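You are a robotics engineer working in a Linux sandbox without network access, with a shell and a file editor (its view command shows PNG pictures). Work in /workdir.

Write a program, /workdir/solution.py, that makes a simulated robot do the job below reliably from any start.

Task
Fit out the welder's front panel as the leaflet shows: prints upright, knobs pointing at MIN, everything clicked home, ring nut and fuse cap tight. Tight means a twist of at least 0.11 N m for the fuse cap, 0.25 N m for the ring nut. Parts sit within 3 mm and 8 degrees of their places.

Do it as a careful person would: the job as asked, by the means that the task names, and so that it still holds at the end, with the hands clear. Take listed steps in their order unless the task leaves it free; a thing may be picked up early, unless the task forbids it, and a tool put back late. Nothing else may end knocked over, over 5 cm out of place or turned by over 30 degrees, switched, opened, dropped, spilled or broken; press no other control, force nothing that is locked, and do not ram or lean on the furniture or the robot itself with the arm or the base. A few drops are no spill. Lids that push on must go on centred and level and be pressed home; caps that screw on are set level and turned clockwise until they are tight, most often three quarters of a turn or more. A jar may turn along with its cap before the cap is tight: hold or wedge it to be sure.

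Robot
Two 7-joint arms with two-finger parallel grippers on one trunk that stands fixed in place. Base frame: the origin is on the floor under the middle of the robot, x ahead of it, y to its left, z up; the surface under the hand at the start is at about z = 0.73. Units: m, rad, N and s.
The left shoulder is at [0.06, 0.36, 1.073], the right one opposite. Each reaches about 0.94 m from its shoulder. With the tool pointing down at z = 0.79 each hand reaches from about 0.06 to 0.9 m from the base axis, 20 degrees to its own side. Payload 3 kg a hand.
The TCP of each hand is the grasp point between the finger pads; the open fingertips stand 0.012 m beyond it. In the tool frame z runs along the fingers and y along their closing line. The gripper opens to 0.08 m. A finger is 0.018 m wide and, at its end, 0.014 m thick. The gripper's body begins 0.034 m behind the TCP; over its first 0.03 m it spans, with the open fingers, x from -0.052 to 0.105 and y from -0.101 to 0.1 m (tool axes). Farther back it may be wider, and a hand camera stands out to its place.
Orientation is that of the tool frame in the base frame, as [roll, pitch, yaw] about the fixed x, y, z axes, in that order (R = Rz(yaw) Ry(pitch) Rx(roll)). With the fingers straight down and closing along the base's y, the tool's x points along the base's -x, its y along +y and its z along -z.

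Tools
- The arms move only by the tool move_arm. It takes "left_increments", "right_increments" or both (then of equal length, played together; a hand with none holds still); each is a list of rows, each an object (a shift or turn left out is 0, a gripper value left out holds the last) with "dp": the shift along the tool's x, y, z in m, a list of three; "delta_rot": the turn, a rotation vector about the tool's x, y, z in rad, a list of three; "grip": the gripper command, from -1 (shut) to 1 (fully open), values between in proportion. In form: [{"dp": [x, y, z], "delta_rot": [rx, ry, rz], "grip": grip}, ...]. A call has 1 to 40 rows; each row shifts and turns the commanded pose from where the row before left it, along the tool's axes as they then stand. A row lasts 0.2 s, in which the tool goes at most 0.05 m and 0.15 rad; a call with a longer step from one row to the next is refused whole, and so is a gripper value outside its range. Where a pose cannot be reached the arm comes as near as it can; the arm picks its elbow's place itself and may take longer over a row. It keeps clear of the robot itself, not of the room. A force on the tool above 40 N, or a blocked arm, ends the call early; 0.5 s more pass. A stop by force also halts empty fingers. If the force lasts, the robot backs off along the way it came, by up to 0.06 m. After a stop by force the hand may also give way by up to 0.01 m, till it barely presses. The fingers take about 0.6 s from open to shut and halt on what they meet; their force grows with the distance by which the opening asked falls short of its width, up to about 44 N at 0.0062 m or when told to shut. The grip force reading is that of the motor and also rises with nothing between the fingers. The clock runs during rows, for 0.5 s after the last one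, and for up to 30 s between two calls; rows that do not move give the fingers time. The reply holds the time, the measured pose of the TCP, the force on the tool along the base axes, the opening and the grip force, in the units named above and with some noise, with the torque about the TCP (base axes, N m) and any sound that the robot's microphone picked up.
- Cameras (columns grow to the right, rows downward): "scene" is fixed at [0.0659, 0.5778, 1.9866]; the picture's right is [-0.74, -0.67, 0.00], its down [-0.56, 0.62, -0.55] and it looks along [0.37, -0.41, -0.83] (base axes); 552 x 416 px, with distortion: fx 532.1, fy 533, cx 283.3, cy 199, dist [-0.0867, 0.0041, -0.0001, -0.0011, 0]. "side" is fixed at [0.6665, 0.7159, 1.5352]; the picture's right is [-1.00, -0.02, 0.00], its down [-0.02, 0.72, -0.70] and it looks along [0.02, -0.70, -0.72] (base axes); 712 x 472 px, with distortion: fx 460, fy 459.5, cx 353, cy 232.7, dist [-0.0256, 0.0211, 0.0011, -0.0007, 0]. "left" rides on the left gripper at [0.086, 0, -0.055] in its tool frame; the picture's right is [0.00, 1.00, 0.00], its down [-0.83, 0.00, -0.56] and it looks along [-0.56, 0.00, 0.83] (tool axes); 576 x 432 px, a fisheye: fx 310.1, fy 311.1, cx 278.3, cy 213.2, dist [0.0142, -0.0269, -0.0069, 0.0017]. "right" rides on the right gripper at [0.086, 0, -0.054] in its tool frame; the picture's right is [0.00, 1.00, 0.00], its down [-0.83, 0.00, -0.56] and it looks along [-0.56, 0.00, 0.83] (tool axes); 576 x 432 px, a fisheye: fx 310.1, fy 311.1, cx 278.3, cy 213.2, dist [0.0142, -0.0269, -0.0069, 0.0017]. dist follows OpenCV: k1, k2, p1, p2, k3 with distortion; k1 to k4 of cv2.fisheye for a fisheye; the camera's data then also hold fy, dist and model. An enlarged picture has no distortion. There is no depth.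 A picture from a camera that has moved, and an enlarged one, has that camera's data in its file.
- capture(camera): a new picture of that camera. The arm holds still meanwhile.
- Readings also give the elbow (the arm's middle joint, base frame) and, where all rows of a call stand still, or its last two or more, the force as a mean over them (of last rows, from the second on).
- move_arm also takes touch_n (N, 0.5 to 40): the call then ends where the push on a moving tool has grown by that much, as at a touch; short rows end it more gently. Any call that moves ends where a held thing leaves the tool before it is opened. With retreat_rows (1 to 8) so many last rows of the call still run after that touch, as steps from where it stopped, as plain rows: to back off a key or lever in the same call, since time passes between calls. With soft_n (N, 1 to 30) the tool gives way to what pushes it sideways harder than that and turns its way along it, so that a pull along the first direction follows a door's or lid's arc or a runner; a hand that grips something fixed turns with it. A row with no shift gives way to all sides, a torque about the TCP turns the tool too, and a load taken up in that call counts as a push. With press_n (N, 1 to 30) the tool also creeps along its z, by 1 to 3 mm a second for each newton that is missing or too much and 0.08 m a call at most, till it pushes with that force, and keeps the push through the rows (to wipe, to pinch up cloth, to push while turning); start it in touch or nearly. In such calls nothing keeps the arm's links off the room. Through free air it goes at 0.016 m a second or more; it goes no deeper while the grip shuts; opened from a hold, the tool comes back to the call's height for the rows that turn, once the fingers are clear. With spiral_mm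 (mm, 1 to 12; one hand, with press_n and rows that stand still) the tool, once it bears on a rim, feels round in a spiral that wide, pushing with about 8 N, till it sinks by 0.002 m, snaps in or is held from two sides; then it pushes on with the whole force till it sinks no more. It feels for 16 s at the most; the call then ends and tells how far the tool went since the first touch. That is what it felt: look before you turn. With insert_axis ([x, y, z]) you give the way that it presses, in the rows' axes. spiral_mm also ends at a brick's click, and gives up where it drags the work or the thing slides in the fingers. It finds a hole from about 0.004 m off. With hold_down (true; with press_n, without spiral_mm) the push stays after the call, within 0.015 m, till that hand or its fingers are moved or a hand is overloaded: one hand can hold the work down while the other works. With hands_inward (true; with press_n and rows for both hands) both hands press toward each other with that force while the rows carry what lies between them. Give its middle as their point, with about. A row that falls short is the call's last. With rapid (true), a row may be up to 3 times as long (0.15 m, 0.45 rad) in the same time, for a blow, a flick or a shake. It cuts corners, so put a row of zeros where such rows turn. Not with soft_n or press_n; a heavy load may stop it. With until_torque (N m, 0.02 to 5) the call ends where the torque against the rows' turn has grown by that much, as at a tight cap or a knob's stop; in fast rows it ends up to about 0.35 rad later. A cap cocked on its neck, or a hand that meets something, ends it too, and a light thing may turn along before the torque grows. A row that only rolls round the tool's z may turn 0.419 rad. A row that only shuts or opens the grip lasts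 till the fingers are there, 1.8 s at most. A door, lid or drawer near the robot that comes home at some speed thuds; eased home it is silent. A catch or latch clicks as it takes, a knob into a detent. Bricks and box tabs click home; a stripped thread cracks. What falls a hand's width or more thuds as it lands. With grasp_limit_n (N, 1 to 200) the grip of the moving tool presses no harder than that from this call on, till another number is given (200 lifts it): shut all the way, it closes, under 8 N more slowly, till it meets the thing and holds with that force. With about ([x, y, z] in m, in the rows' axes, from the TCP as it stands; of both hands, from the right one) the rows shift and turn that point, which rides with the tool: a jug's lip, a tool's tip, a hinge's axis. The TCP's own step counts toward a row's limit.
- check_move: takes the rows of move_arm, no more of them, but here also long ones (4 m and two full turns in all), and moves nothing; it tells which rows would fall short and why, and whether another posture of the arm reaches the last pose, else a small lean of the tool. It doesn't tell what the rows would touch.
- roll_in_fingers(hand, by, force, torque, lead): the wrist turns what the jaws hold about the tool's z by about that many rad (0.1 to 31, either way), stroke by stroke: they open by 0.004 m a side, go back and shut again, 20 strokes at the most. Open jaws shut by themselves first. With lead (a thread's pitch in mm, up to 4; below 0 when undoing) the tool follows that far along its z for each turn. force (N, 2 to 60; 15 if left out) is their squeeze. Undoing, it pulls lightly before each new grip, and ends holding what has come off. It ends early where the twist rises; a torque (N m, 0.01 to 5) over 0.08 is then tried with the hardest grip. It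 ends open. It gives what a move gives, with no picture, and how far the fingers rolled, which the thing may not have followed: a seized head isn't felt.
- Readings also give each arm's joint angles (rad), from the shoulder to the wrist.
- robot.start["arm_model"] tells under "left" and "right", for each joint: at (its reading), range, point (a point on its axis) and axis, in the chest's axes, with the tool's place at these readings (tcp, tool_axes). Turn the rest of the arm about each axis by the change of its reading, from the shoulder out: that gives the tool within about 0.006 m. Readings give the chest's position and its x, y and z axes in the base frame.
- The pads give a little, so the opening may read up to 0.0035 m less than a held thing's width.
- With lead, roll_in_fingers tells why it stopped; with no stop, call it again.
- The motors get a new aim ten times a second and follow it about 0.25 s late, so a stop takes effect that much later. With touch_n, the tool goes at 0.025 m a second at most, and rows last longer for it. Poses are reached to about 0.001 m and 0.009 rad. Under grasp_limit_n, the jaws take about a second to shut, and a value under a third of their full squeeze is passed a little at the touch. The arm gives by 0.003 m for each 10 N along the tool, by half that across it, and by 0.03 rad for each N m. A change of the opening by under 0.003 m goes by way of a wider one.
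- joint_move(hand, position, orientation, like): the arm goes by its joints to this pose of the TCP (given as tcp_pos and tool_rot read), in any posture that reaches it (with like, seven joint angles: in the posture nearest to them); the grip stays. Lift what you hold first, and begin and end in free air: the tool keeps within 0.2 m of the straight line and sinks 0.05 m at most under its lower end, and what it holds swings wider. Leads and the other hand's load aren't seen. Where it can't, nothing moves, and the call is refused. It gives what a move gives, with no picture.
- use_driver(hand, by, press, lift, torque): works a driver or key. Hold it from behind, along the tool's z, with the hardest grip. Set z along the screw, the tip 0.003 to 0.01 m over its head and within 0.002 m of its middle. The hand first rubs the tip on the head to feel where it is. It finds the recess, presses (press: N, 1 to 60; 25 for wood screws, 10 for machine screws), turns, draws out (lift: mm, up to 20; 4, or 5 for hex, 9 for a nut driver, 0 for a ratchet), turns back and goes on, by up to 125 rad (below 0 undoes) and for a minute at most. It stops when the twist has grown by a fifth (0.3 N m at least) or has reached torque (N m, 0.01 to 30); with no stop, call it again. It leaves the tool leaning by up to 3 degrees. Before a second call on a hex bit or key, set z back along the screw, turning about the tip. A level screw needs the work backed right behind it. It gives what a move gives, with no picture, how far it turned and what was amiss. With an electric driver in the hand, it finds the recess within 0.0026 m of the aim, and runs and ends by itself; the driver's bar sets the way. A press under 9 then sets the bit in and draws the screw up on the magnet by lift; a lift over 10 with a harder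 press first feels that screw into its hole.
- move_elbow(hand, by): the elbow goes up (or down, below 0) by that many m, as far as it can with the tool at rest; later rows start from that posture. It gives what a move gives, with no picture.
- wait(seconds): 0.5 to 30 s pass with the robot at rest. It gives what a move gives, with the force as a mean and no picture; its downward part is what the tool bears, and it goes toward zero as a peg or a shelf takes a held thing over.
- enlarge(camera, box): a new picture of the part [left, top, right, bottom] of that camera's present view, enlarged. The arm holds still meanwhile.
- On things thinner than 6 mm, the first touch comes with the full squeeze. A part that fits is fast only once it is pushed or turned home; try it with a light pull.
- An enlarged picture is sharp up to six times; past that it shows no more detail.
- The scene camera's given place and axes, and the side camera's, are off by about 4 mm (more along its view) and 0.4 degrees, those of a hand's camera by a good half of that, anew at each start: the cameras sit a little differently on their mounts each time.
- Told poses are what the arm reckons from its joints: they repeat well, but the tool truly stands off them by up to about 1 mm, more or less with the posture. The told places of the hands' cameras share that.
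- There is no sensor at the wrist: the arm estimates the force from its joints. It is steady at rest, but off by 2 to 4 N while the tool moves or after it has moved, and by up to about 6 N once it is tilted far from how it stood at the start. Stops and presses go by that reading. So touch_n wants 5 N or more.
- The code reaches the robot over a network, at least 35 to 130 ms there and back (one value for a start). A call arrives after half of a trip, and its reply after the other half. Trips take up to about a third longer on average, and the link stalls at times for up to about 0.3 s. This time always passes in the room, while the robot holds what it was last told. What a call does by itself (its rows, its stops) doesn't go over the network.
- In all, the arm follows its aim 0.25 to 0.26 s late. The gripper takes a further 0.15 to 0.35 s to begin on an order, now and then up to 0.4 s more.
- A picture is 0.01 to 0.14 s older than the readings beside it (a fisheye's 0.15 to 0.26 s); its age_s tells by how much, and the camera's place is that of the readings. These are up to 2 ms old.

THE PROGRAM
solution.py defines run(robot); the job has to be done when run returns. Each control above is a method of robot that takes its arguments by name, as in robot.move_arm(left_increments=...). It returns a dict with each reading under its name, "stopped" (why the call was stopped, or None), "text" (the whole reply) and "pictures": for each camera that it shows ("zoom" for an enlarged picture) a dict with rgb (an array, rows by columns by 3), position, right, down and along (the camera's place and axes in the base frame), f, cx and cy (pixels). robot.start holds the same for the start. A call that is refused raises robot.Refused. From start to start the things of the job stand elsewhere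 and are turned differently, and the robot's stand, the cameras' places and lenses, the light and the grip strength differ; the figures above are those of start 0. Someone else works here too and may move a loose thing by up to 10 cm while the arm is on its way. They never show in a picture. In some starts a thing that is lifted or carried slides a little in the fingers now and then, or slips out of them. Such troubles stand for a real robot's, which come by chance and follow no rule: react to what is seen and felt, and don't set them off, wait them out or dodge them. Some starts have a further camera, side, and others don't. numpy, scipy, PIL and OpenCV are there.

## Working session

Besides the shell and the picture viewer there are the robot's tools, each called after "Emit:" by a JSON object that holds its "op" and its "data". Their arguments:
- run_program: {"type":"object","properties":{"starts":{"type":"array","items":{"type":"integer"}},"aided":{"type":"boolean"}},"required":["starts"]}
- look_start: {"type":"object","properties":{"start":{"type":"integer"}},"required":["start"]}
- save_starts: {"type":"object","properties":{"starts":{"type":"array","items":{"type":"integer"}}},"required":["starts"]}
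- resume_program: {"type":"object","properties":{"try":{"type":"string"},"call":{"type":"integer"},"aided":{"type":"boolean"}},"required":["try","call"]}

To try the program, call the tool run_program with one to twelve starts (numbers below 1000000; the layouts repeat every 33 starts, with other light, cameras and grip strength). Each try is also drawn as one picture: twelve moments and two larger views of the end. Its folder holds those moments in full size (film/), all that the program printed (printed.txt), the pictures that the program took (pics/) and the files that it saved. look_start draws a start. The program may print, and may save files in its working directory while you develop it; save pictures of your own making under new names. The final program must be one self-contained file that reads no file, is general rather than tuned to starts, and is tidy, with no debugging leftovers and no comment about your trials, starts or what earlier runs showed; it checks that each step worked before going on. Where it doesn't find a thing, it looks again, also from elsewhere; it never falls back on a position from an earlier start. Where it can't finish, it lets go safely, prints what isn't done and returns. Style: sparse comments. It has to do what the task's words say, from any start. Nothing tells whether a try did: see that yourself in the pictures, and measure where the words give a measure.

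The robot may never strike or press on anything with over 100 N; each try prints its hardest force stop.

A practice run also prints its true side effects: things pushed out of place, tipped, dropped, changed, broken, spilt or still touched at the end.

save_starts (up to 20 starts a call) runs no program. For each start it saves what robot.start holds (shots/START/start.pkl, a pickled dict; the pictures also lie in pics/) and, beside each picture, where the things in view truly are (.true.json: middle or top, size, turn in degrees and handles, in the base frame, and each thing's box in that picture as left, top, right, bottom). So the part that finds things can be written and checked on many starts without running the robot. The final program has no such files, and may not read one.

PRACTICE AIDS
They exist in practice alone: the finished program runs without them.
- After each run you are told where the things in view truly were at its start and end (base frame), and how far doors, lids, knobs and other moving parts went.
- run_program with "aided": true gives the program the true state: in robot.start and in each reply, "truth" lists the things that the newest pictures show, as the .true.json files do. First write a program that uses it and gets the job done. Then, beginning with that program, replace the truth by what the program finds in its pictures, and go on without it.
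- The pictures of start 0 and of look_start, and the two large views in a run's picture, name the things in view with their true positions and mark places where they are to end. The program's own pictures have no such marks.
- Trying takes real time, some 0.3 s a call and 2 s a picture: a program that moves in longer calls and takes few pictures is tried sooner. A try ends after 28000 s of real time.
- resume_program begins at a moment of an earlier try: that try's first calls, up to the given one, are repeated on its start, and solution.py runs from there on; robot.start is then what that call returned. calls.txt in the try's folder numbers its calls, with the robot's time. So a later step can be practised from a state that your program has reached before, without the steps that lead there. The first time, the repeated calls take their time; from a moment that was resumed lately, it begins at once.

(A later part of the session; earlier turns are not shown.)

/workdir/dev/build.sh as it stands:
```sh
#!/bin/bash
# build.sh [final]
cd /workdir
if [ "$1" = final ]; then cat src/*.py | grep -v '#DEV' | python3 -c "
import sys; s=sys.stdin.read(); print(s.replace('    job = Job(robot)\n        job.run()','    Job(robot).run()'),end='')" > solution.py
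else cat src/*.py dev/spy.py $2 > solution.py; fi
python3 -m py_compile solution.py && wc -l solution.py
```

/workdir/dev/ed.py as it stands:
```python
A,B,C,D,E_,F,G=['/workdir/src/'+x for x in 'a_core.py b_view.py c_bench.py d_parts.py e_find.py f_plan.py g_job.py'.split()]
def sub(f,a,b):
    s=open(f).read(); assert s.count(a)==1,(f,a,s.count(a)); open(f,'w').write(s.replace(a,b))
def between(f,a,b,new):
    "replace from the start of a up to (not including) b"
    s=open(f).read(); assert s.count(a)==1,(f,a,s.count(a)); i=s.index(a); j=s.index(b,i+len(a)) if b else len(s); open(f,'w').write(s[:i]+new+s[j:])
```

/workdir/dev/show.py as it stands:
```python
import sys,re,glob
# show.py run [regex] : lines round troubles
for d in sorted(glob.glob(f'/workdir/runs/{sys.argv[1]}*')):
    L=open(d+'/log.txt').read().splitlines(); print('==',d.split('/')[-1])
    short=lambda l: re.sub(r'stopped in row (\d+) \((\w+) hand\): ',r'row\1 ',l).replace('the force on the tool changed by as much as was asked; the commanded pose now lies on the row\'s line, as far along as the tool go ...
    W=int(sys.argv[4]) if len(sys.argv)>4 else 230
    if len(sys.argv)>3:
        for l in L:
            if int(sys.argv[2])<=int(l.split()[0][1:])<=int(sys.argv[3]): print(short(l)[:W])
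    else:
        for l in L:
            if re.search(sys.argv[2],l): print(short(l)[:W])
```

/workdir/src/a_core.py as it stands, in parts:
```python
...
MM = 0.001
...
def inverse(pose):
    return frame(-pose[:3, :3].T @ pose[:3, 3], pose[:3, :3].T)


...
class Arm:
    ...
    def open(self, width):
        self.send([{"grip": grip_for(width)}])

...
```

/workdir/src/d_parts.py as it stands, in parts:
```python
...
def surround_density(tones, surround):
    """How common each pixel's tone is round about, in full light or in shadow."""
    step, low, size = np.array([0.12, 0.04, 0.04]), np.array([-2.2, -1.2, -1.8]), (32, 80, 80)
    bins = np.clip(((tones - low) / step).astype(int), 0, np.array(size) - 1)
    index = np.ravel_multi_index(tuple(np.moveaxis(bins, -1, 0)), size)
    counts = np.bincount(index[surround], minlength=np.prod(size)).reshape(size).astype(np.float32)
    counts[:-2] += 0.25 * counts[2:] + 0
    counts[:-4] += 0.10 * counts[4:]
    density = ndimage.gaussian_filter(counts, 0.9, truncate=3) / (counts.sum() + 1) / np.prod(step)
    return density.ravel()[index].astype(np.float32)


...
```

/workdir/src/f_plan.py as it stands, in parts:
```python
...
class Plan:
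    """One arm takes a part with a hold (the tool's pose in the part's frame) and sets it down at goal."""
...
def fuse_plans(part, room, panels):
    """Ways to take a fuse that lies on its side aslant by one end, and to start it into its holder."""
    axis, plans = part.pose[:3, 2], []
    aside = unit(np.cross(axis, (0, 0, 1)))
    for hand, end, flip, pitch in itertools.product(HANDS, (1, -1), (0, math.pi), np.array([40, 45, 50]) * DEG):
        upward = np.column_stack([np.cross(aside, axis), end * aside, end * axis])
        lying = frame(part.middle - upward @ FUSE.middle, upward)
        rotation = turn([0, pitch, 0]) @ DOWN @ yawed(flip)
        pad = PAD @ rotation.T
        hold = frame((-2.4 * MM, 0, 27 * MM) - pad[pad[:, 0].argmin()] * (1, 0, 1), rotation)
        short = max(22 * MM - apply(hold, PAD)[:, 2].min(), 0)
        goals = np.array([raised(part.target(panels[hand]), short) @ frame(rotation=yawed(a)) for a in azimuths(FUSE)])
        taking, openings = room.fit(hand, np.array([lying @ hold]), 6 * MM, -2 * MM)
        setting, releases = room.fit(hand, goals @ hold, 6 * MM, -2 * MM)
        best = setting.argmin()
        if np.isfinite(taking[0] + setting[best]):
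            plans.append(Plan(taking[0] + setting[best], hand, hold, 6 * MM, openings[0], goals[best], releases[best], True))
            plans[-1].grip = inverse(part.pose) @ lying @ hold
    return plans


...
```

```bash
cd /workdir; python3 - <<'E'
exec(open('/workdir/dev/ed.py').read())
sub(F,'''            plans.append(Plan(taking[0] + setting[best], hand, hold, 6 * MM, openings[0], goals[best], releases[best], True))
            plans[-1].grip = inverse(part.pose) @ lying @ hold
''','''            plan = Plan(taking[0] + setting[best], hand, hold, 6 * MM, openings[0], goals[best], releases[best], True)
            plan.grip = inverse(part.pose) @ lying @ hold
            plans.append(plan)
''')
sub(D,'0.25 * counts[2:] + 0\n','0.25 * counts[2:]\n')
E
dev/build.sh dev
```

```text
2457 solution.py
```

Emit:
{"op": "run_program", "data": {"starts": [231,233,236,237,242,250,254,255,257,258], "aided": true}}

```text
start 231: the program ran to its end; ended at 1212 s after 614 calls; force stops 1, the hardest at 40 N; side effects: none; picture: runs/030_start231/film.png
truly, at the start (base frame, m): insulating bush middle [0.578, -0.497, 0.741], turned 100.0 degrees; torch connector middle [0.521, -0.253, 0.748], turned 121.0 degrees; panel fuse middle [0.625, -0.324, 0.75], turned -85.0 degrees; volt meter middle [0.517, 0.024, 0.742], turned 73.0 degrees; amp meter middle [0.789, 0.029, 0.747], turned -177.0 degrees; gas rocker middle [0.498, 0.334, 0.745], turned -20.0 degrees; power rocker middle [0.851, 0.372, 0.745], turned 32.0 degrees; voltage knob middle [0.594, 0.16, 0.763], turned -1.0 degrees; speed knob middle [0.596, 0.317, 0.763], turned -91.0 degrees; ready lens middle [0.554, -0.352, 0.745], turned -150.0 degrees; overheat lens middle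 [0.462, -0.425, 0.745], turned -9.0 degrees; minus terminal middle [0.874, 0.205, 0.745], turned 99.0 degrees; plus terminal middle [0.492, 0.174, 0.745], turned 43.0 degrees; ring nut middle [0.766, -0.344, 0.765], turned -85.0 degrees; fuse cap middle [0.642, -0.409, 0.765], turned -69.0 degrees; control parts board middle [0.667, 0.238, 0.742], turned -91.0 degrees
truly, at the end (base frame, m): insulating bush middle [0.6, -0.102, 0.777], turned 149.0 degrees; torch connector middle [0.6, -0.102, 0.788], turned -91.0 degrees; volt meter middle [0.726, 0.018, 0.766], turned -90.0 degrees; amp meter middle [0.726, -0.052, 0.766], turned -90.0 degrees; gas rocker middle [0.726, -0.118, 0.769], turned -90.0 degrees; power rocker middle [0.726, -0.17, 0.769], turned -90.0 degrees; voltage knob middle [0.664, 0.018, 0.782], turned -90.0 degrees; speed knob middle [0.664, -0.052, 0.782], turned -89.0 degrees; ready lens middle [0.676, -0.118, 0.769], turned 169.0 degrees; overheat lens middle [0.676, -0.17, 0.769], turned 21.0 degrees; minus terminal middle [0.594, 0.03, 0.768], turned 19.0 degrees; plus terminal middle [0.594, -0.022, 0.768], turned 24.0 degrees; ring nut middle [0.6, -0.102, 0.785], turned -107.0 degrees; fuse cap middle [0.604, -0.174, 0.784], turned -90.0 degrees
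the volt meter has moved
the insulating bush is not seated
the panel is fitted out
elbow -0.483 wall -0.630 j4 2.72 calls 614 clock 1212 real 1850

start 233: the program ran to its end; ended at 1133 s after 577 calls; force stops 0; side effects: none; picture: runs/030_start233/film.png
truly, at the start (base frame, m): insulating bush middle [0.611, -0.535, 0.741], turned -93.0 degrees; torch connector middle [0.7, -0.32, 0.754], turned -90.0 degrees; panel fuse middle [0.638, -0.334, 0.75], turned -90.0 degrees; volt meter middle [0.449, 0.22, 0.742], turned 165.0 degrees; amp meter middle [0.421, -0.013, 0.742], turned 151.0 degrees; gas rocker middle [0.663, 0.371, 0.745], turned -15.0 degrees; power rocker middle [0.843, 0.062, 0.745], turned -83.0 degrees; voltage knob middle [0.628, 0.152, 0.763], turned 0.0 degrees; speed knob middle [0.628, 0.309, 0.763], turned -90.0 degrees; ready lens middle [0.577, -0.267, 0.745], turned -115.0 degrees; overheat lens middle [0.507, -0.202, 0.745], turned 21.0 degrees; minus terminal middle [0.527, -0.011, 0.745], turned -100.0 degrees; plus terminal middle [0.846, 0.18, 0.745], turned 117.0 degrees; ring nut middle [0.777, -0.364, 0.765], turned -90.0 degrees; fuse cap middle [0.638, -0.44, 0.765], turned -90.0 degrees; torch parts board middle [0.715, -0.364, 0.742], turned -90.0 degrees
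truly, at the end (base frame, m): insulating bush middle [0.65, -0.102, 0.777], turned 27.0 degrees; torch connector middle [0.651, -0.102, 0.788], turned -90.0 degrees; volt meter middle [0.776, 0.018, 0.766], turned -90.0 degrees; amp meter middle [0.776, -0.052, 0.766], turned -90.0 degrees; gas rocker middle [0.776, -0.118, 0.769], turned -90.0 degrees; power rocker middle [0.776, -0.17, 0.769], turned -90.0 degrees; voltage knob middle [0.714, 0.018, 0.782], turned -89.0 degrees; speed knob middle [0.714, -0.052, 0.782], turned -90.0 degrees; ready lens middle [0.726, -0.118, 0.769], turned -105.0 degrees; overheat lens middle [0.726, -0.17, 0.769], turned -19.0 degrees; minus terminal middle [0.644, 0.03, 0.768], turned -99.0 degrees; plus terminal middle [0.644, -0.022, 0.768], turned 87.0 degrees; ring nut middle [0.65, -0.102, 0.785], turned -53.0 degrees; fuse cap middle [0.654, -0.174, 0.784], turned -91.0 degrees
the volt meter has moved
the panel is fitted out
elbow -0.442 wall -0.630 j4 2.76 calls 577 clock 1133 real 1686

start 236: the program ran to its end; ended at 1237 s after 606 calls; force stops 0; side effects: none; picture: runs/030_start236/film.png
truly, at the start (base frame, m): insulating bush middle [0.407, -0.554, 0.741], turned -31.0 degrees; torch connector middle [0.85, -0.43, 0.748], turned 129.0 degrees; panel fuse middle [0.573, -0.43, 0.75], turned -89.0 degrees; volt meter middle [0.507, -0.195, 0.744], turned -104.0 degrees; amp meter middle [0.435, 0.159, 0.742], turned -106.0 degrees; gas rocker middle [0.499, 0.029, 0.745], turned 38.0 degrees; power rocker middle [0.867, 0.167, 0.745], turned 137.0 degrees; voltage knob middle [0.574, 0.006, 0.743], turned -166.0 degrees; speed knob middle [0.577, 0.136, 0.763], turned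 -34.0 degrees; ready lens middle [0.418, -0.265, 0.745], turned -1.0 degrees; overheat lens middle [0.426, -0.498, 0.745], turned -154.0 degrees; minus terminal middle [0.848, 0.11, 0.745], turned 110.0 degrees; plus terminal middle [0.891, 0.23, 0.745], turned 153.0 degrees; ring nut middle [0.696, -0.463, 0.765], turned 167.0 degrees; fuse cap middle [0.574, -0.537, 0.765], turned -89.0 degrees; control parts board middle [0.65, 0.13, 0.742], turned -90.0 degrees
truly, at the end (base frame, m): insulating bush middle [0.601, -0.202, 0.777], turned 19.0 degrees; torch connector middle [0.601, -0.202, 0.788], turned -91.0 degrees; volt meter middle [0.726, -0.082, 0.766], turned -90.0 degrees; amp meter middle [0.726, -0.152, 0.766], turned -90.0 degrees; gas rocker middle [0.726, -0.218, 0.769], turned -90.0 degrees; power rocker middle [0.726, -0.27, 0.769], turned -90.0 degrees; voltage knob middle [0.664, -0.082, 0.782], turned -90.0 degrees; speed knob middle [0.664, -0.152, 0.782], turned -90.0 degrees; ready lens middle [0.676, -0.218, 0.769], turned 10.0 degrees; overheat lens middle [0.676, -0.27, 0.769], turned -124.0 degrees; minus terminal middle [0.594, -0.07, 0.768], turned 95.0 degrees; plus terminal middle [0.594, -0.122, 0.768], turned 124.0 degrees; ring nut middle [0.6, -0.202, 0.785], turned -140.0 degrees; fuse cap middle [0.604, -0.274, 0.784], turned -86.0 degrees
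the minus terminal slipped out of the fingers
the panel is fitted out
elbow -0.507 wall -0.730 j4 2.70 calls 605 clock 1237 real 1989

start 237: the program ran to its end; ended at 1244 s after 630 calls; force stops 0; side effects: none; picture: runs/030_start237/film.png
truly, at the start (base frame, m): insulating bush middle [0.637, -0.54, 0.741], turned 37.0 degrees; torch connector middle [0.454, -0.285, 0.748], turned -121.0 degrees; panel fuse middle [0.574, -0.339, 0.75], turned -90.0 degrees; volt meter middle [0.523, -0.089, 0.746], turned -125.0 degrees; amp meter middle [0.897, 0.256, 0.742], turned -30.0 degrees; gas rocker middle [0.561, 0.382, 0.745], turned 58.0 degrees; power rocker middle [0.809, 0.234, 0.745], turned 98.0 degrees; voltage knob middle [0.579, 0.098, 0.743], turned 28.0 degrees; speed knob middle [0.59, 0.236, 0.763], turned -22.0 degrees; ready lens middle [0.498, -0.025, 0.745], turned -55.0 degrees; overheat lens middle [0.839, -0.318, 0.745], turned 25.0 degrees; minus terminal middle [0.39, 0.2, 0.745], turned -37.0 degrees; plus terminal middle [0.444, 0.131, 0.745], turned 0.0 degrees; ring nut middle [0.712, -0.37, 0.765], turned -90.0 degrees; fuse cap middle [0.574, -0.446, 0.765], turned -90.0 degrees; control parts board middle [0.65, 0.23, 0.742], turned -90.0 degrees
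truly, at the end (base frame, m): insulating bush middle [0.6, -0.102, 0.777], turned 168.0 degrees; torch connector middle [0.6, -0.103, 0.788], turned -90.0 degrees; volt meter middle [0.726, 0.018, 0.766], turned -90.0 degrees; amp meter middle [0.726, -0.052, 0.766], turned -90.0 degrees; gas rocker middle [0.726, -0.118, 0.769], turned -90.0 degrees; power rocker middle [0.726, -0.17, 0.769], turned -90.0 degrees; voltage knob middle [0.664, 0.018, 0.782], turned -90.0 degrees; speed knob middle [0.664, -0.052, 0.782], turned -90.0 degrees; ready lens middle [0.676, -0.118, 0.769], turned -98.0 degrees; overheat lens middle [0.676, -0.17, 0.769], turned -15.0 degrees; minus terminal middle [0.594, 0.03, 0.768], turned -57.0 degrees; plus terminal middle [0.594, -0.022, 0.768], turned -20.0 degrees; ring nut middle [0.6, -0.102, 0.785], turned -49.0 degrees; fuse cap middle [0.604, -0.174, 0.784], turned -91.0 degrees
the panel is fitted out
elbow -0.475 wall -0.630 j4 2.64 calls 630 clock 1244 real 1809

start 242: the program ran to its end; ended at 1023 s after 539 calls; force stops 0; side effects: none; picture: runs/030_start242/film.png
truly, at the start (base frame, m): insulating bush middle [0.472, -0.265, 0.741], turned 129.0 degrees; torch connector middle [0.48, -0.169, 0.748], turned 94.0 degrees; panel fuse middle [0.574, -0.239, 0.75], turned -90.0 degrees; volt meter middle [0.845, 0.367, 0.742], turned -70.0 degrees; amp meter middle [0.39, 0.225, 0.742], turned 178.0 degrees; gas rocker middle [0.444, 0.125, 0.745], turned 151.0 degrees; power rocker middle [0.625, 0.207, 0.745], turned -171.0 degrees; voltage knob middle [0.567, 0.201, 0.743], turned -57.0 degrees; speed knob middle [0.565, 0.423, 0.763], turned -93.0 degrees; ready lens middle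 [0.506, -0.022, 0.745], turned 60.0 degrees; overheat lens middle [0.72, -0.405, 0.745], turned -166.0 degrees; minus terminal middle [0.465, 0.259, 0.745], turned 165.0 degrees; plus terminal middle [0.607, 0.511, 0.745], turned -139.0 degrees; ring nut middle [0.711, -0.257, 0.765], turned 31.0 degrees; fuse cap middle [0.574, -0.346, 0.765], turned -90.0 degrees; control parts board middle [0.633, 0.34, 0.742], turned -93.0 degrees
truly, at the end (base frame, m): insulating bush middle [0.599, -0.003, 0.777], turned 149.0 degrees; torch connector middle [0.6, -0.003, 0.788], turned -90.0 degrees; volt meter middle [0.726, 0.118, 0.766], turned -90.0 degrees; amp meter middle [0.726, 0.048, 0.766], turned -90.0 degrees; gas rocker middle [0.726, -0.018, 0.769], turned -90.0 degrees; power rocker middle [0.726, -0.07, 0.769], turned -90.0 degrees; voltage knob middle [0.664, 0.118, 0.782], turned -90.0 degrees; speed knob middle [0.664, 0.048, 0.782], turned -90.0 degrees; ready lens middle [0.676, -0.018, 0.769], turned 90.0 degrees; overheat lens middle [0.676, -0.07, 0.769], turned 174.0 degrees; minus terminal middle [0.594, 0.13, 0.768], turned 156.0 degrees; plus terminal middle [0.594, 0.078, 0.768], turned -149.0 degrees; ring nut middle [0.6, -0.002, 0.785], turned 12.0 degrees; fuse cap middle [0.604, -0.074, 0.784], turned -106.0 degrees
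the panel is fitted out
elbow -0.394 wall -0.530 j4 2.71 calls 539 clock 1022 real 1630

start 250: the program ran to its end; ended at 1348 s after 666 calls; force stops 0; side effects: none; picture: runs/030_start250/film.png
truly, at the start (base frame, m): insulating bush middle [0.483, -0.323, 0.741], turned 166.0 degrees; torch connector middle [0.536, -0.437, 0.748], turned 6.0 degrees; panel fuse middle [0.662, -0.466, 0.75], turned -85.0 degrees; volt meter middle [0.887, 0.08, 0.742], turned 159.0 degrees; amp meter middle [0.898, 0.227, 0.742], turned -146.0 degrees; gas rocker middle [0.823, 0.179, 0.745], turned -168.0 degrees; power rocker middle [0.65, 0.288, 0.745], turned -89.0 degrees; voltage knob middle [0.63, -0.006, 0.747], turned 142.0 degrees; speed knob middle [0.61, 0.191, 0.763], turned -87.0 degrees; ready lens middle [0.739, -0.652, 0.745], turned -139.0 degrees; overheat lens middle [0.674, -0.349, 0.745], turned 18.0 degrees; minus terminal middle [0.523, 0.052, 0.745], turned -106.0 degrees; plus terminal middle [0.496, -0.225, 0.745], turned -176.0 degrees; ring nut middle [0.817, -0.501, 0.765], turned -19.0 degrees; fuse cap middle [0.671, -0.572, 0.765], turned -85.0 degrees; control parts board middle [0.686, 0.117, 0.742], turned -87.0 degrees
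truly, at the end (base frame, m): insulating bush middle [0.649, -0.202, 0.777], turned 146.0 degrees; torch connector middle [0.649, -0.202, 0.788], turned -87.0 degrees; volt meter middle [0.776, -0.082, 0.766], turned -90.0 degrees; amp meter middle [0.776, -0.152, 0.766], turned -90.0 degrees; gas rocker middle [0.776, -0.218, 0.769], turned -90.0 degrees; power rocker middle [0.776, -0.27, 0.769], turned -90.0 degrees; voltage knob middle [0.714, -0.082, 0.782], turned -90.0 degrees; speed knob middle [0.714, -0.152, 0.782], turned -90.0 degrees; ready lens middle [0.726, -0.218, 0.769], turned -29.0 degrees; overheat lens middle [0.726, -0.27, 0.769], turned -21.0 degrees; minus terminal middle [0.644, -0.07, 0.768], turned -106.0 degrees; plus terminal middle [0.644, -0.122, 0.768], turned -156.0 degrees; ring nut middle [0.65, -0.202, 0.785], turned 24.0 degrees; fuse cap middle [0.654, -0.274, 0.784], turned -84.0 degrees
the voltage knob slipped out of the fingers
the panel is fitted out
elbow -0.517 wall -0.730 j4 2.63 calls 666 clock 1348 real 1980

start 254: the program ran to its end; ended at 1245 s after 639 calls; force stops 0; side effects: none; picture: runs/030_start254/film.png
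truly, at the start (base frame, m): insulating bush middle [0.634, -0.199, 0.741], turned 158.0 degrees; torch connector middle [0.516, -0.325, 0.748], turned 131.0 degrees; panel fuse middle [0.597, -0.322, 0.75], turned -87.0 degrees; volt meter middle [0.522, -0.058, 0.746], turned -31.0 degrees; amp meter middle [0.851, 0.317, 0.742], turned 160.0 degrees; gas rocker middle [0.781, 0.273, 0.745], turned -166.0 degrees; power rocker middle [0.483, 0.332, 0.745], turned -39.0 degrees; voltage knob middle [0.583, 0.147, 0.744], turned -147.0 degrees; speed knob middle [0.586, 0.258, 0.763], turned 134.0 degrees; ready lens middle [0.467, -0.39, 0.745], turned -26.0 degrees; overheat lens middle [0.447, -0.021, 0.745], turned -44.0 degrees; minus terminal middle [0.493, 0.12, 0.745], turned -32.0 degrees; plus terminal middle [0.39, 0.166, 0.745], turned -55.0 degrees; ring nut middle [0.745, -0.364, 0.765], turned 89.0 degrees; fuse cap middle [0.602, -0.429, 0.765], turned -87.0 degrees; control parts board middle [0.64, 0.285, 0.742], turned -89.0 degrees
truly, at the end (base frame, m): insulating bush middle [0.601, -0.052, 0.777], turned 149.0 degrees; torch connector middle [0.601, -0.052, 0.788], turned -91.0 degrees; volt meter middle [0.726, 0.068, 0.766], turned -89.0 degrees; amp meter middle [0.726, -0.002, 0.766], turned -90.0 degrees; gas rocker middle [0.726, -0.068, 0.769], turned -90.0 degrees; power rocker middle [0.726, -0.12, 0.769], turned -89.0 degrees; voltage knob middle [0.664, 0.068, 0.782], turned -90.0 degrees; speed knob middle [0.664, -0.002, 0.782], turned -91.0 degrees; ready lens middle [0.676, -0.068, 0.769], turned 5.0 degrees; overheat lens middle [0.676, -0.12, 0.769], turned -84.0 degrees; minus terminal middle [0.594, 0.08, 0.768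], turned -23.0 degrees; plus terminal middle [0.594, 0.028, 0.768], turned -75.0 degrees; ring nut middle [0.6, -0.052, 0.785], turned 137.0 degrees; fuse cap middle [0.604, -0.124, 0.784], turned -88.0 degrees
the power rocker slipped out of the fingers
the speed knob slipped out of the fingers
the panel is fitted out
elbow -0.431 wall -0.578 j4 2.70 calls 639 clock 1246 real 1875

start 255: the program ran to its end; ended at 1200 s after 612 calls; force stops 0; side effects: none; picture: runs/030_start255/film.png
truly, at the start (base frame, m): insulating bush middle [0.553, -0.383, 0.741], turned 25.0 degrees; torch connector middle [0.949, -0.362, 0.748], turned 90.0 degrees; panel fuse middle [0.627, -0.312, 0.75], turned -91.0 degrees; volt meter middle [0.521, 0.349, 0.742], turned -14.0 degrees; amp meter middle [0.608, 0.445, 0.742], turned -105.0 degrees; gas rocker middle [0.549, 0.21, 0.745], turned 115.0 degrees; power rocker middle [0.744, 0.456, 0.745], turned -103.0 degrees; voltage knob middle [0.628, 0.202, 0.763], turned 0.0 degrees; speed knob middle [0.628, 0.359, 0.763], turned -90.0 degrees; ready lens middle [0.533, 0.01, 0.745], turned 1.0 degrees; overheat lens middle [0.459, -0.091, 0.745], turned -164.0 degrees; minus terminal middle [0.823, 0.158, 0.745], turned 141.0 degrees; plus terminal middle [0.889, 0.42, 0.745], turned -37.0 degrees; ring nut middle [0.769, -0.322, 0.765], turned -19.0 degrees; fuse cap middle [0.628, -0.408, 0.765], turned -11.0 degrees; control parts board middle [0.7, 0.28, 0.742], turned -90.0 degrees
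truly, at the end (base frame, m): insulating bush middle [0.65, -0.052, 0.777], turned 87.0 degrees; torch connector middle [0.65, -0.052, 0.788], turned -90.0 degrees; volt meter middle [0.776, 0.068, 0.766], turned -90.0 degrees; amp meter middle [0.776, -0.002, 0.766], turned -89.0 degrees; gas rocker middle [0.776, -0.068, 0.769], turned -90.0 degrees; power rocker middle [0.776, -0.12, 0.769], turned -90.0 degrees; voltage knob middle [0.714, 0.068, 0.782], turned -89.0 degrees; speed knob middle [0.714, -0.002, 0.782], turned -94.0 degrees; ready lens middle [0.726, -0.068, 0.769], turned -29.0 degrees; overheat lens middle [0.726, -0.12, 0.769], turned 167.0 degrees; minus terminal middle [0.644, 0.08, 0.768], turned 92.0 degrees; plus terminal middle [0.644, 0.028, 0.768], turned 173.0 degrees; ring nut middle [0.65, -0.052, 0.785], turned -44.0 degrees; fuse cap middle [0.654, -0.124, 0.784], turned -91.0 degrees
the power rocker has moved
the torch connector slipped out of the fingers
the panel is fitted out
elbow -0.442 wall -0.580 j4 2.72 calls 612 clock 1200 real 1918

start 257: the program ran to its end; ended at 1526 s after 806 calls; force stops 0; side effects: none; picture: runs/030_start257/film.png
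truly, at the start (base frame, m): insulating bush middle [0.79, -0.068, 0.745], turned -90.0 degrees; torch connector middle [0.424, -0.188, 0.748], turned -47.0 degrees; panel fuse middle [0.574, -0.239, 0.75], turned -90.0 degrees; volt meter middle [0.422, 0.37, 0.742], turned -159.0 degrees; amp meter middle [0.622, 0.495, 0.742], turned 104.0 degrees; gas rocker middle [0.877, 0.35, 0.745], turned -135.0 degrees; power rocker middle [0.745, 0.471, 0.745], turned 76.0 degrees; voltage knob middle [0.59, 0.249, 0.763], turned 1.0 degrees; speed knob middle [0.585, 0.331, 0.763], turned 153.0 degrees; ready lens middle [0.826, -0.251, 0.745], turned 178.0 degrees; overheat lens middle [0.485, -0.133, 0.745], turned 111.0 degrees; minus terminal middle [0.488, 0.27, 0.745], turned 134.0 degrees; plus terminal middle [0.431, 0.159, 0.745], turned -68.0 degrees; ring nut middle [0.712, -0.27, 0.765], turned -90.0 degrees; fuse cap middle [0.574, -0.346, 0.765], turned -90.0 degrees; torch parts board middle [0.65, -0.27, 0.742], turned -90.0 degrees
truly, at the end (base frame, m): insulating bush middle [0.601, -0.002, 0.777], turned 67.0 degrees; torch connector middle [0.601, -0.002, 0.788], turned -90.0 degrees; volt meter middle [0.726, 0.118, 0.766], turned -90.0 degrees; amp meter middle [0.726, 0.048, 0.766], turned -90.0 degrees; gas rocker middle [0.726, -0.018, 0.769], turned -89.0 degrees; power rocker middle [0.726, -0.07, 0.769], turned -90.0 degrees; voltage knob middle [0.664, 0.118, 0.782], turned -90.0 degrees; speed knob middle [0.664, 0.048, 0.782], turned -90.0 degrees; ready lens middle [0.676, -0.018, 0.769], turned 138.0 degrees; overheat lens middle [0.676, -0.07, 0.769], turned 71.0 degrees; minus terminal middle [0.594, 0.13, 0.768], turned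 -93.0 degrees; plus terminal middle [0.594, 0.078, 0.768], turned -87.0 degrees; ring nut middle [0.6, -0.002, 0.785], turned -112.0 degrees; fuse cap middle [0.604, -0.074, 0.784], turned -85.0 degrees
the torch connector slipped out of the fingers
the minus terminal slipped out of the fingers
the minus terminal slipped out of the fingers
the panel is fitted out
elbow -0.411 wall -0.530 j4 2.81 calls 806 clock 1526 real 2246

start 258: the program ran to its end; ended at 1342 s after 657 calls; force stops 0; side effects: none; picture: runs/030_start258/film.png
truly, at the start (base frame, m): insulating bush middle [0.568, -0.24, 0.745], turned 171.0 degrees; torch connector middle [0.398, -0.173, 0.748], turned 7.0 degrees; panel fuse middle [0.619, -0.4, 0.75], turned -78.0 degrees; volt meter middle [0.919, 0.274, 0.742], turned -136.0 degrees; amp meter middle [0.792, 0.256, 0.742], turned -14.0 degrees; gas rocker middle [0.51, 0.325, 0.745], turned 122.0 degrees; power rocker middle [0.787, 0.101, 0.745], turned 59.0 degrees; voltage knob middle [0.578, 0.101, 0.744], turned 122.0 degrees; speed knob middle [0.578, 0.309, 0.763], turned -90.0 degrees; ready lens middle [0.519, 0.033, 0.745], turned 122.0 degrees; overheat lens middle [0.532, -0.355, 0.745], turned 4.0 degrees; minus terminal middle [0.43, 0.225, 0.745], turned 162.0 degrees; plus terminal middle [0.788, 0.163, 0.745], turned -20.0 degrees; ring nut middle [0.761, -0.401, 0.765], turned -78.0 degrees; fuse cap middle [0.641, -0.505, 0.765], turned -78.0 degrees; control parts board middle [0.65, 0.23, 0.742], turned -90.0 degrees
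truly, at the end (base frame, m): torch connector middle [0.6, -0.103, 0.788], turned -90.0 degrees; volt meter middle [0.726, 0.018, 0.766], turned -90.0 degrees; amp meter middle [0.726, -0.052, 0.766], turned -90.0 degrees; gas rocker middle [0.726, -0.118, 0.769], turned -90.0 degrees; power rocker middle [0.726, -0.17, 0.769], turned -90.0 degrees; voltage knob middle [0.664, 0.018, 0.782], turned -90.0 degrees; speed knob middle [0.664, -0.052, 0.782], turned -90.0 degrees; ready lens middle [0.676, -0.118, 0.769], turned 122.0 degrees; overheat lens middle [0.676, -0.17, 0.769], turned -69.0 degrees; minus terminal middle [0.594, 0.03, 0.768], turned 141.0 degrees; plus terminal middle [0.594, -0.022, 0.768], turned -69.0 degrees; ring nut middle [0.6, -0.102, 0.785], turned -33.0 degrees; fuse cap middle [0.604, -0.174, 0.784], turned -88.0 degrees
the fingers do not get to the power rocker
the overheat lens has moved
the panel is fitted out
elbow -0.485 wall -0.630 j4 2.79 calls 657 clock 1342 real 2130
```

```bash
cd /workdir; ls; ls dev; wc -l src/*.py solution.py; ls runs | tail -15; df -h /workdir | tail -1; free -g
```

```text
__pycache__
dev
pics
runs
shots
solution.py
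src
start0
view
ba.pkl
ba.py
base.py
base2.py
build.sh
drops.py
ed.py
end.py
odd.py
off.py
rec.py
reg.py
sheet.py
show.py
spy.py
t1.py
t2.py
t3.py
tab.py
util.py
x0.py
x1.py
x2.py
x3.py
yaws.py
   238 src/a_core.py
   152 src/b_view.py
   251 src/c_bench.py
   427 src/d_parts.py
   369 src/e_find.py
   375 src/f_plan.py
   578 src/g_job.py
  2457 solution.py
  4847 total
029_start214
029_start216
029_start218
029_start219
029_start220
030_start231
030_start233
030_start236
030_start237
030_start242
030_start250
030_start254
030_start255
030_start257
030_start258
/dev/vda        252G  7.6G   74G  10% /
               total        used        free      shared  buff/cache   available
Mem:               3           0           3           0           0           3
Swap:              0           0           0
```

```bash
cd /workdir; python3 dev/show.py 030_start231 'bush|insert|top|force' | head -80
```

```text
== 030_start231
#121 insert 3 [-0.1488 0.2227 0.0631] snap 48.0 [0.1, 0.4, 0.8] row10 it sank and bears again, or is held from two sides;
#171 insert 3 [-0.0757 -0.2774 0.7631] snap 29.0 [0.8, -0.1, 0.5] row10 it sank and bears again, or is held from two sides;
#198 insert 3 [0.7046 0.1224 -0.2174] snap 24.3 [-0.1, -0.7, 2.6] row10 it sank and bears again, or is held from two sides;
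#248 insert 3 [0.9103 0.3224 -0.3369] snap 24.3 [0.9, -0.4, 1.4] row10 it sank and bears again, or is held from two sides;
#273 insert 3 [0.2045 0.6131 -0.1369] snap 15.8 [0.6, -0.5, 0.7] row10 it sank and bears again, or is held from two sides;
#300 insert 3 [0.4102 0.513 -0.9174] snap 15.5 [2.3, -0.8, -1.2] row10 it sank and bears again, or is held from two sides;
#307 inspect insulating bush right 2 [insulating bush:99/99/w3633 e0.9,-0.3]
#308 plan insulating bush right final 0.4 pitch 0 at [0.0 0.0 28.0] w 38 open 50 rel 50 goal [0.6001 -0.1023 0.7658] tilt 0
#321 in hand insulating bush [[-0.5948 -0.6387 -0.1004], tilt, 0, yaw, 159]
#325 insert None [1.4 0.1 14.3]  38.1 [-2.6, -0.1, 12.1] 
#330 insert 3 [1.9 5.6 8.3]  38.1 [0, -0.8, 1.6] row10 it sank and bears again, or is held from two sides;
#334   . move_arm None row4 touch [[0.601, -0.102, 0.814]]
#334 top 13.9 [-0.8, -0.1, 2]
#335 !! the insulating bush is not seated
#343 inspect insulating bush left 3 [insulating bush:129/90/w5499 e-0.5,1.8,z-3.1 T0/20, insulating bush:97/69/w575 e-1.6,1.7,z5.6 T158/20, insulating bush:84/57/w166 e-1.5,4.4,z12.5 T158/20]
#344 plan insulating bush left final 0.4 pitch 0 at [0.0 0.0 28.0] w 38 open 50 rel 50 goal [0.5986 -0.1018 0.7653] tilt 0
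#357 in hand insulating bush [[-1.1 -1.8 3.7], tilt, 20, yaw, 146]
#359 insert None [1.4 0.8 8.3]  38.6 [-1.4, 5.1, 11.1] 
#365 insert 3 [1.9 3.9 3.5]  38.2 [0.8, -0.6, -0.1] row10 it sank and bears again, or is held from two sides;
#369   . move_arm None row5 touch [[0.6, -0.102, 0.8]]
#369 top 0.6 [-0.7, 0.1, 0.2]
#370 mounted insulating bush
#395 insert None [0.9334 0.451 0.1631]  25.6 [-2.6, -2, 11.4] 
#399   . move_arm None row5 touch [[0.6, -0.102, 0.818]]
#399 top 0.4 [1.3, -0.6, 1.5]
#428 insert None [-0.1666 0.651 0.5631]  49.9 [-3.7, -0.9, 11] 
#471 insert 3 [-0.5 1.3 -3.2]  5.4 [0.9, -0.1, 0.9]  the force on the tool passed its limit at 40 N (the readings are from after the stop);
#475   . move_arm None row5 touch [[0.604, -0.174, 0.802]]
#475 top 0.5 [0.2, 0.6, 0.8]
#503 insert None [0.4028 0.4436 -0.3369]  22.2 [-3.8, -0.8, 11] 
#533 insert 3 [-0.0 0.5 -1.5] snap 31.4 [-0.3, 0.6, 2.6] row10 it sank and bears again, or is held from two sides;
#560 insert 3 [2.1 0.9 -2.2] snap 31.5 [-0.1, -0.6, 0] row10 it sank and bears again, or is held from two sides;
#586 insert 3 [1.127 0.8149 0.6429] snap 23.2 [0.5, 0, 0.5] row10 it sank and bears again, or is held from two sides;
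#609 insert 3 [1.1 -0.0852 -0.9571] snap 23.4 [0.4, -1.6, -0.6] row10 it sank and bears again, or is held from two sides;
```

```bash
cd /workdir; python3 dev/show.py 030_start231 300 372 220; python3 dev/show.py 030_start231 455 478 260
```

```text
== 030_start231
#300 insert 3 [0.4102 0.513 -0.9174] snap 15.5 [2.3, -0.8, -1.2] row10 it sank and bears again, or is held from two sides;
#302 mounted overheat lens
#307 inspect insulating bush right 2 [insulating bush:99/99/w3633 e0.9,-0.3]
#308 plan insulating bush right final 0.4 pitch 0 at [0.0 0.0 28.0] w 38 open 50 rel 50 goal [0.6001 -0.1023 0.7658] tilt 0
#311 last look 99/99/w1604 e0.9,-0.3 bare 0.00 there 0.99 alone [0.1836 -0.3203 0]
#316 grip 38.1 of 38.0 [1.5, -0.9, 2.7]
#321 in hand insulating bush [[-0.5948 -0.6387 -0.1004], tilt, 0, yaw, 159]
#325 insert None [1.4 0.1 14.3]  38.1 [-2.6, -0.1, 12.1] 
#330 insert 3 [1.9 5.6 8.3]  38.1 [0, -0.8, 1.6] row10 it sank and bears again, or is held from two sides;
#334   . move_arm None row4 touch [[0.601, -0.102, 0.814]]
#334 top 13.9 [-0.8, -0.1, 2]
#335 !! the insulating bush is not seated
#337   . joint_move right [-0.15, -0.45, 0.12, 2.2, 0.06, 1.39, -0.05]
#343 inspect insulating bush left 3 [insulating bush:129/90/w5499 e-0.5,1.8,z-3.1 T0/20, insulating bush:97/69/w575 e-1.6,1.7,z5.6 T158/20, insulating bush:84/57/w166 e-1.5,4.4,z12.5 T158/20]
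#344 plan insulating bush left final 0.4 pitch 0 at [0.0 0.0 28.0] w 38 open 50 rel 50 goal [0.5986 -0.1018 0.7653] tilt 0
#346 last look 126/92/w2166 e-0.5,1.8,z-3.1 T0/20 bare 0.00 there 1.27 alone [-0.137 0.1394 0]
#352 grip 38.6 of 38.0 [-0.3, -1.1, 0]
#357 in hand insulating bush [[-1.1 -1.8 3.7], tilt, 20, yaw, 146]
#359 insert None [1.4 0.8 8.3]  38.6 [-1.4, 5.1, 11.1] 
#365 insert 3 [1.9 3.9 3.5]  38.2 [0.8, -0.6, -0.1] row10 it sank and bears again, or is held from two sides;
#369   . move_arm None row5 touch [[0.6, -0.102, 0.8]]
#369 top 0.6 [-0.7, 0.1, 0.2]
#370 mounted insulating bush
#372   . joint_move left [-0.16, -0.45, 0.13, 2.19, 0.06, 1.39, -0.05]
== 030_start231
#456 last look 77/62/w270 e1.0,-0.4 bare 0.05 there 0.76 alone [-0.0655 0.148 0]
#461 grip 5.4 of 5.5 [0.4, -0.8, 0.6]
#466 in hand fuse [[-0.4198 0.1992 0.4998], tilt, 1, yaw, -105]
#471 insert 3 [-0.5 1.3 -3.2]  5.4 [0.9, -0.1, 0.9]  the force on the tool passed its limit at 40 N (the readings are from after the stop);
#475   . move_arm None row5 touch [[0.604, -0.174, 0.802]]
#475 top 0.5 [0.2, 0.6, 0.8]
#476 mounted fuse
```

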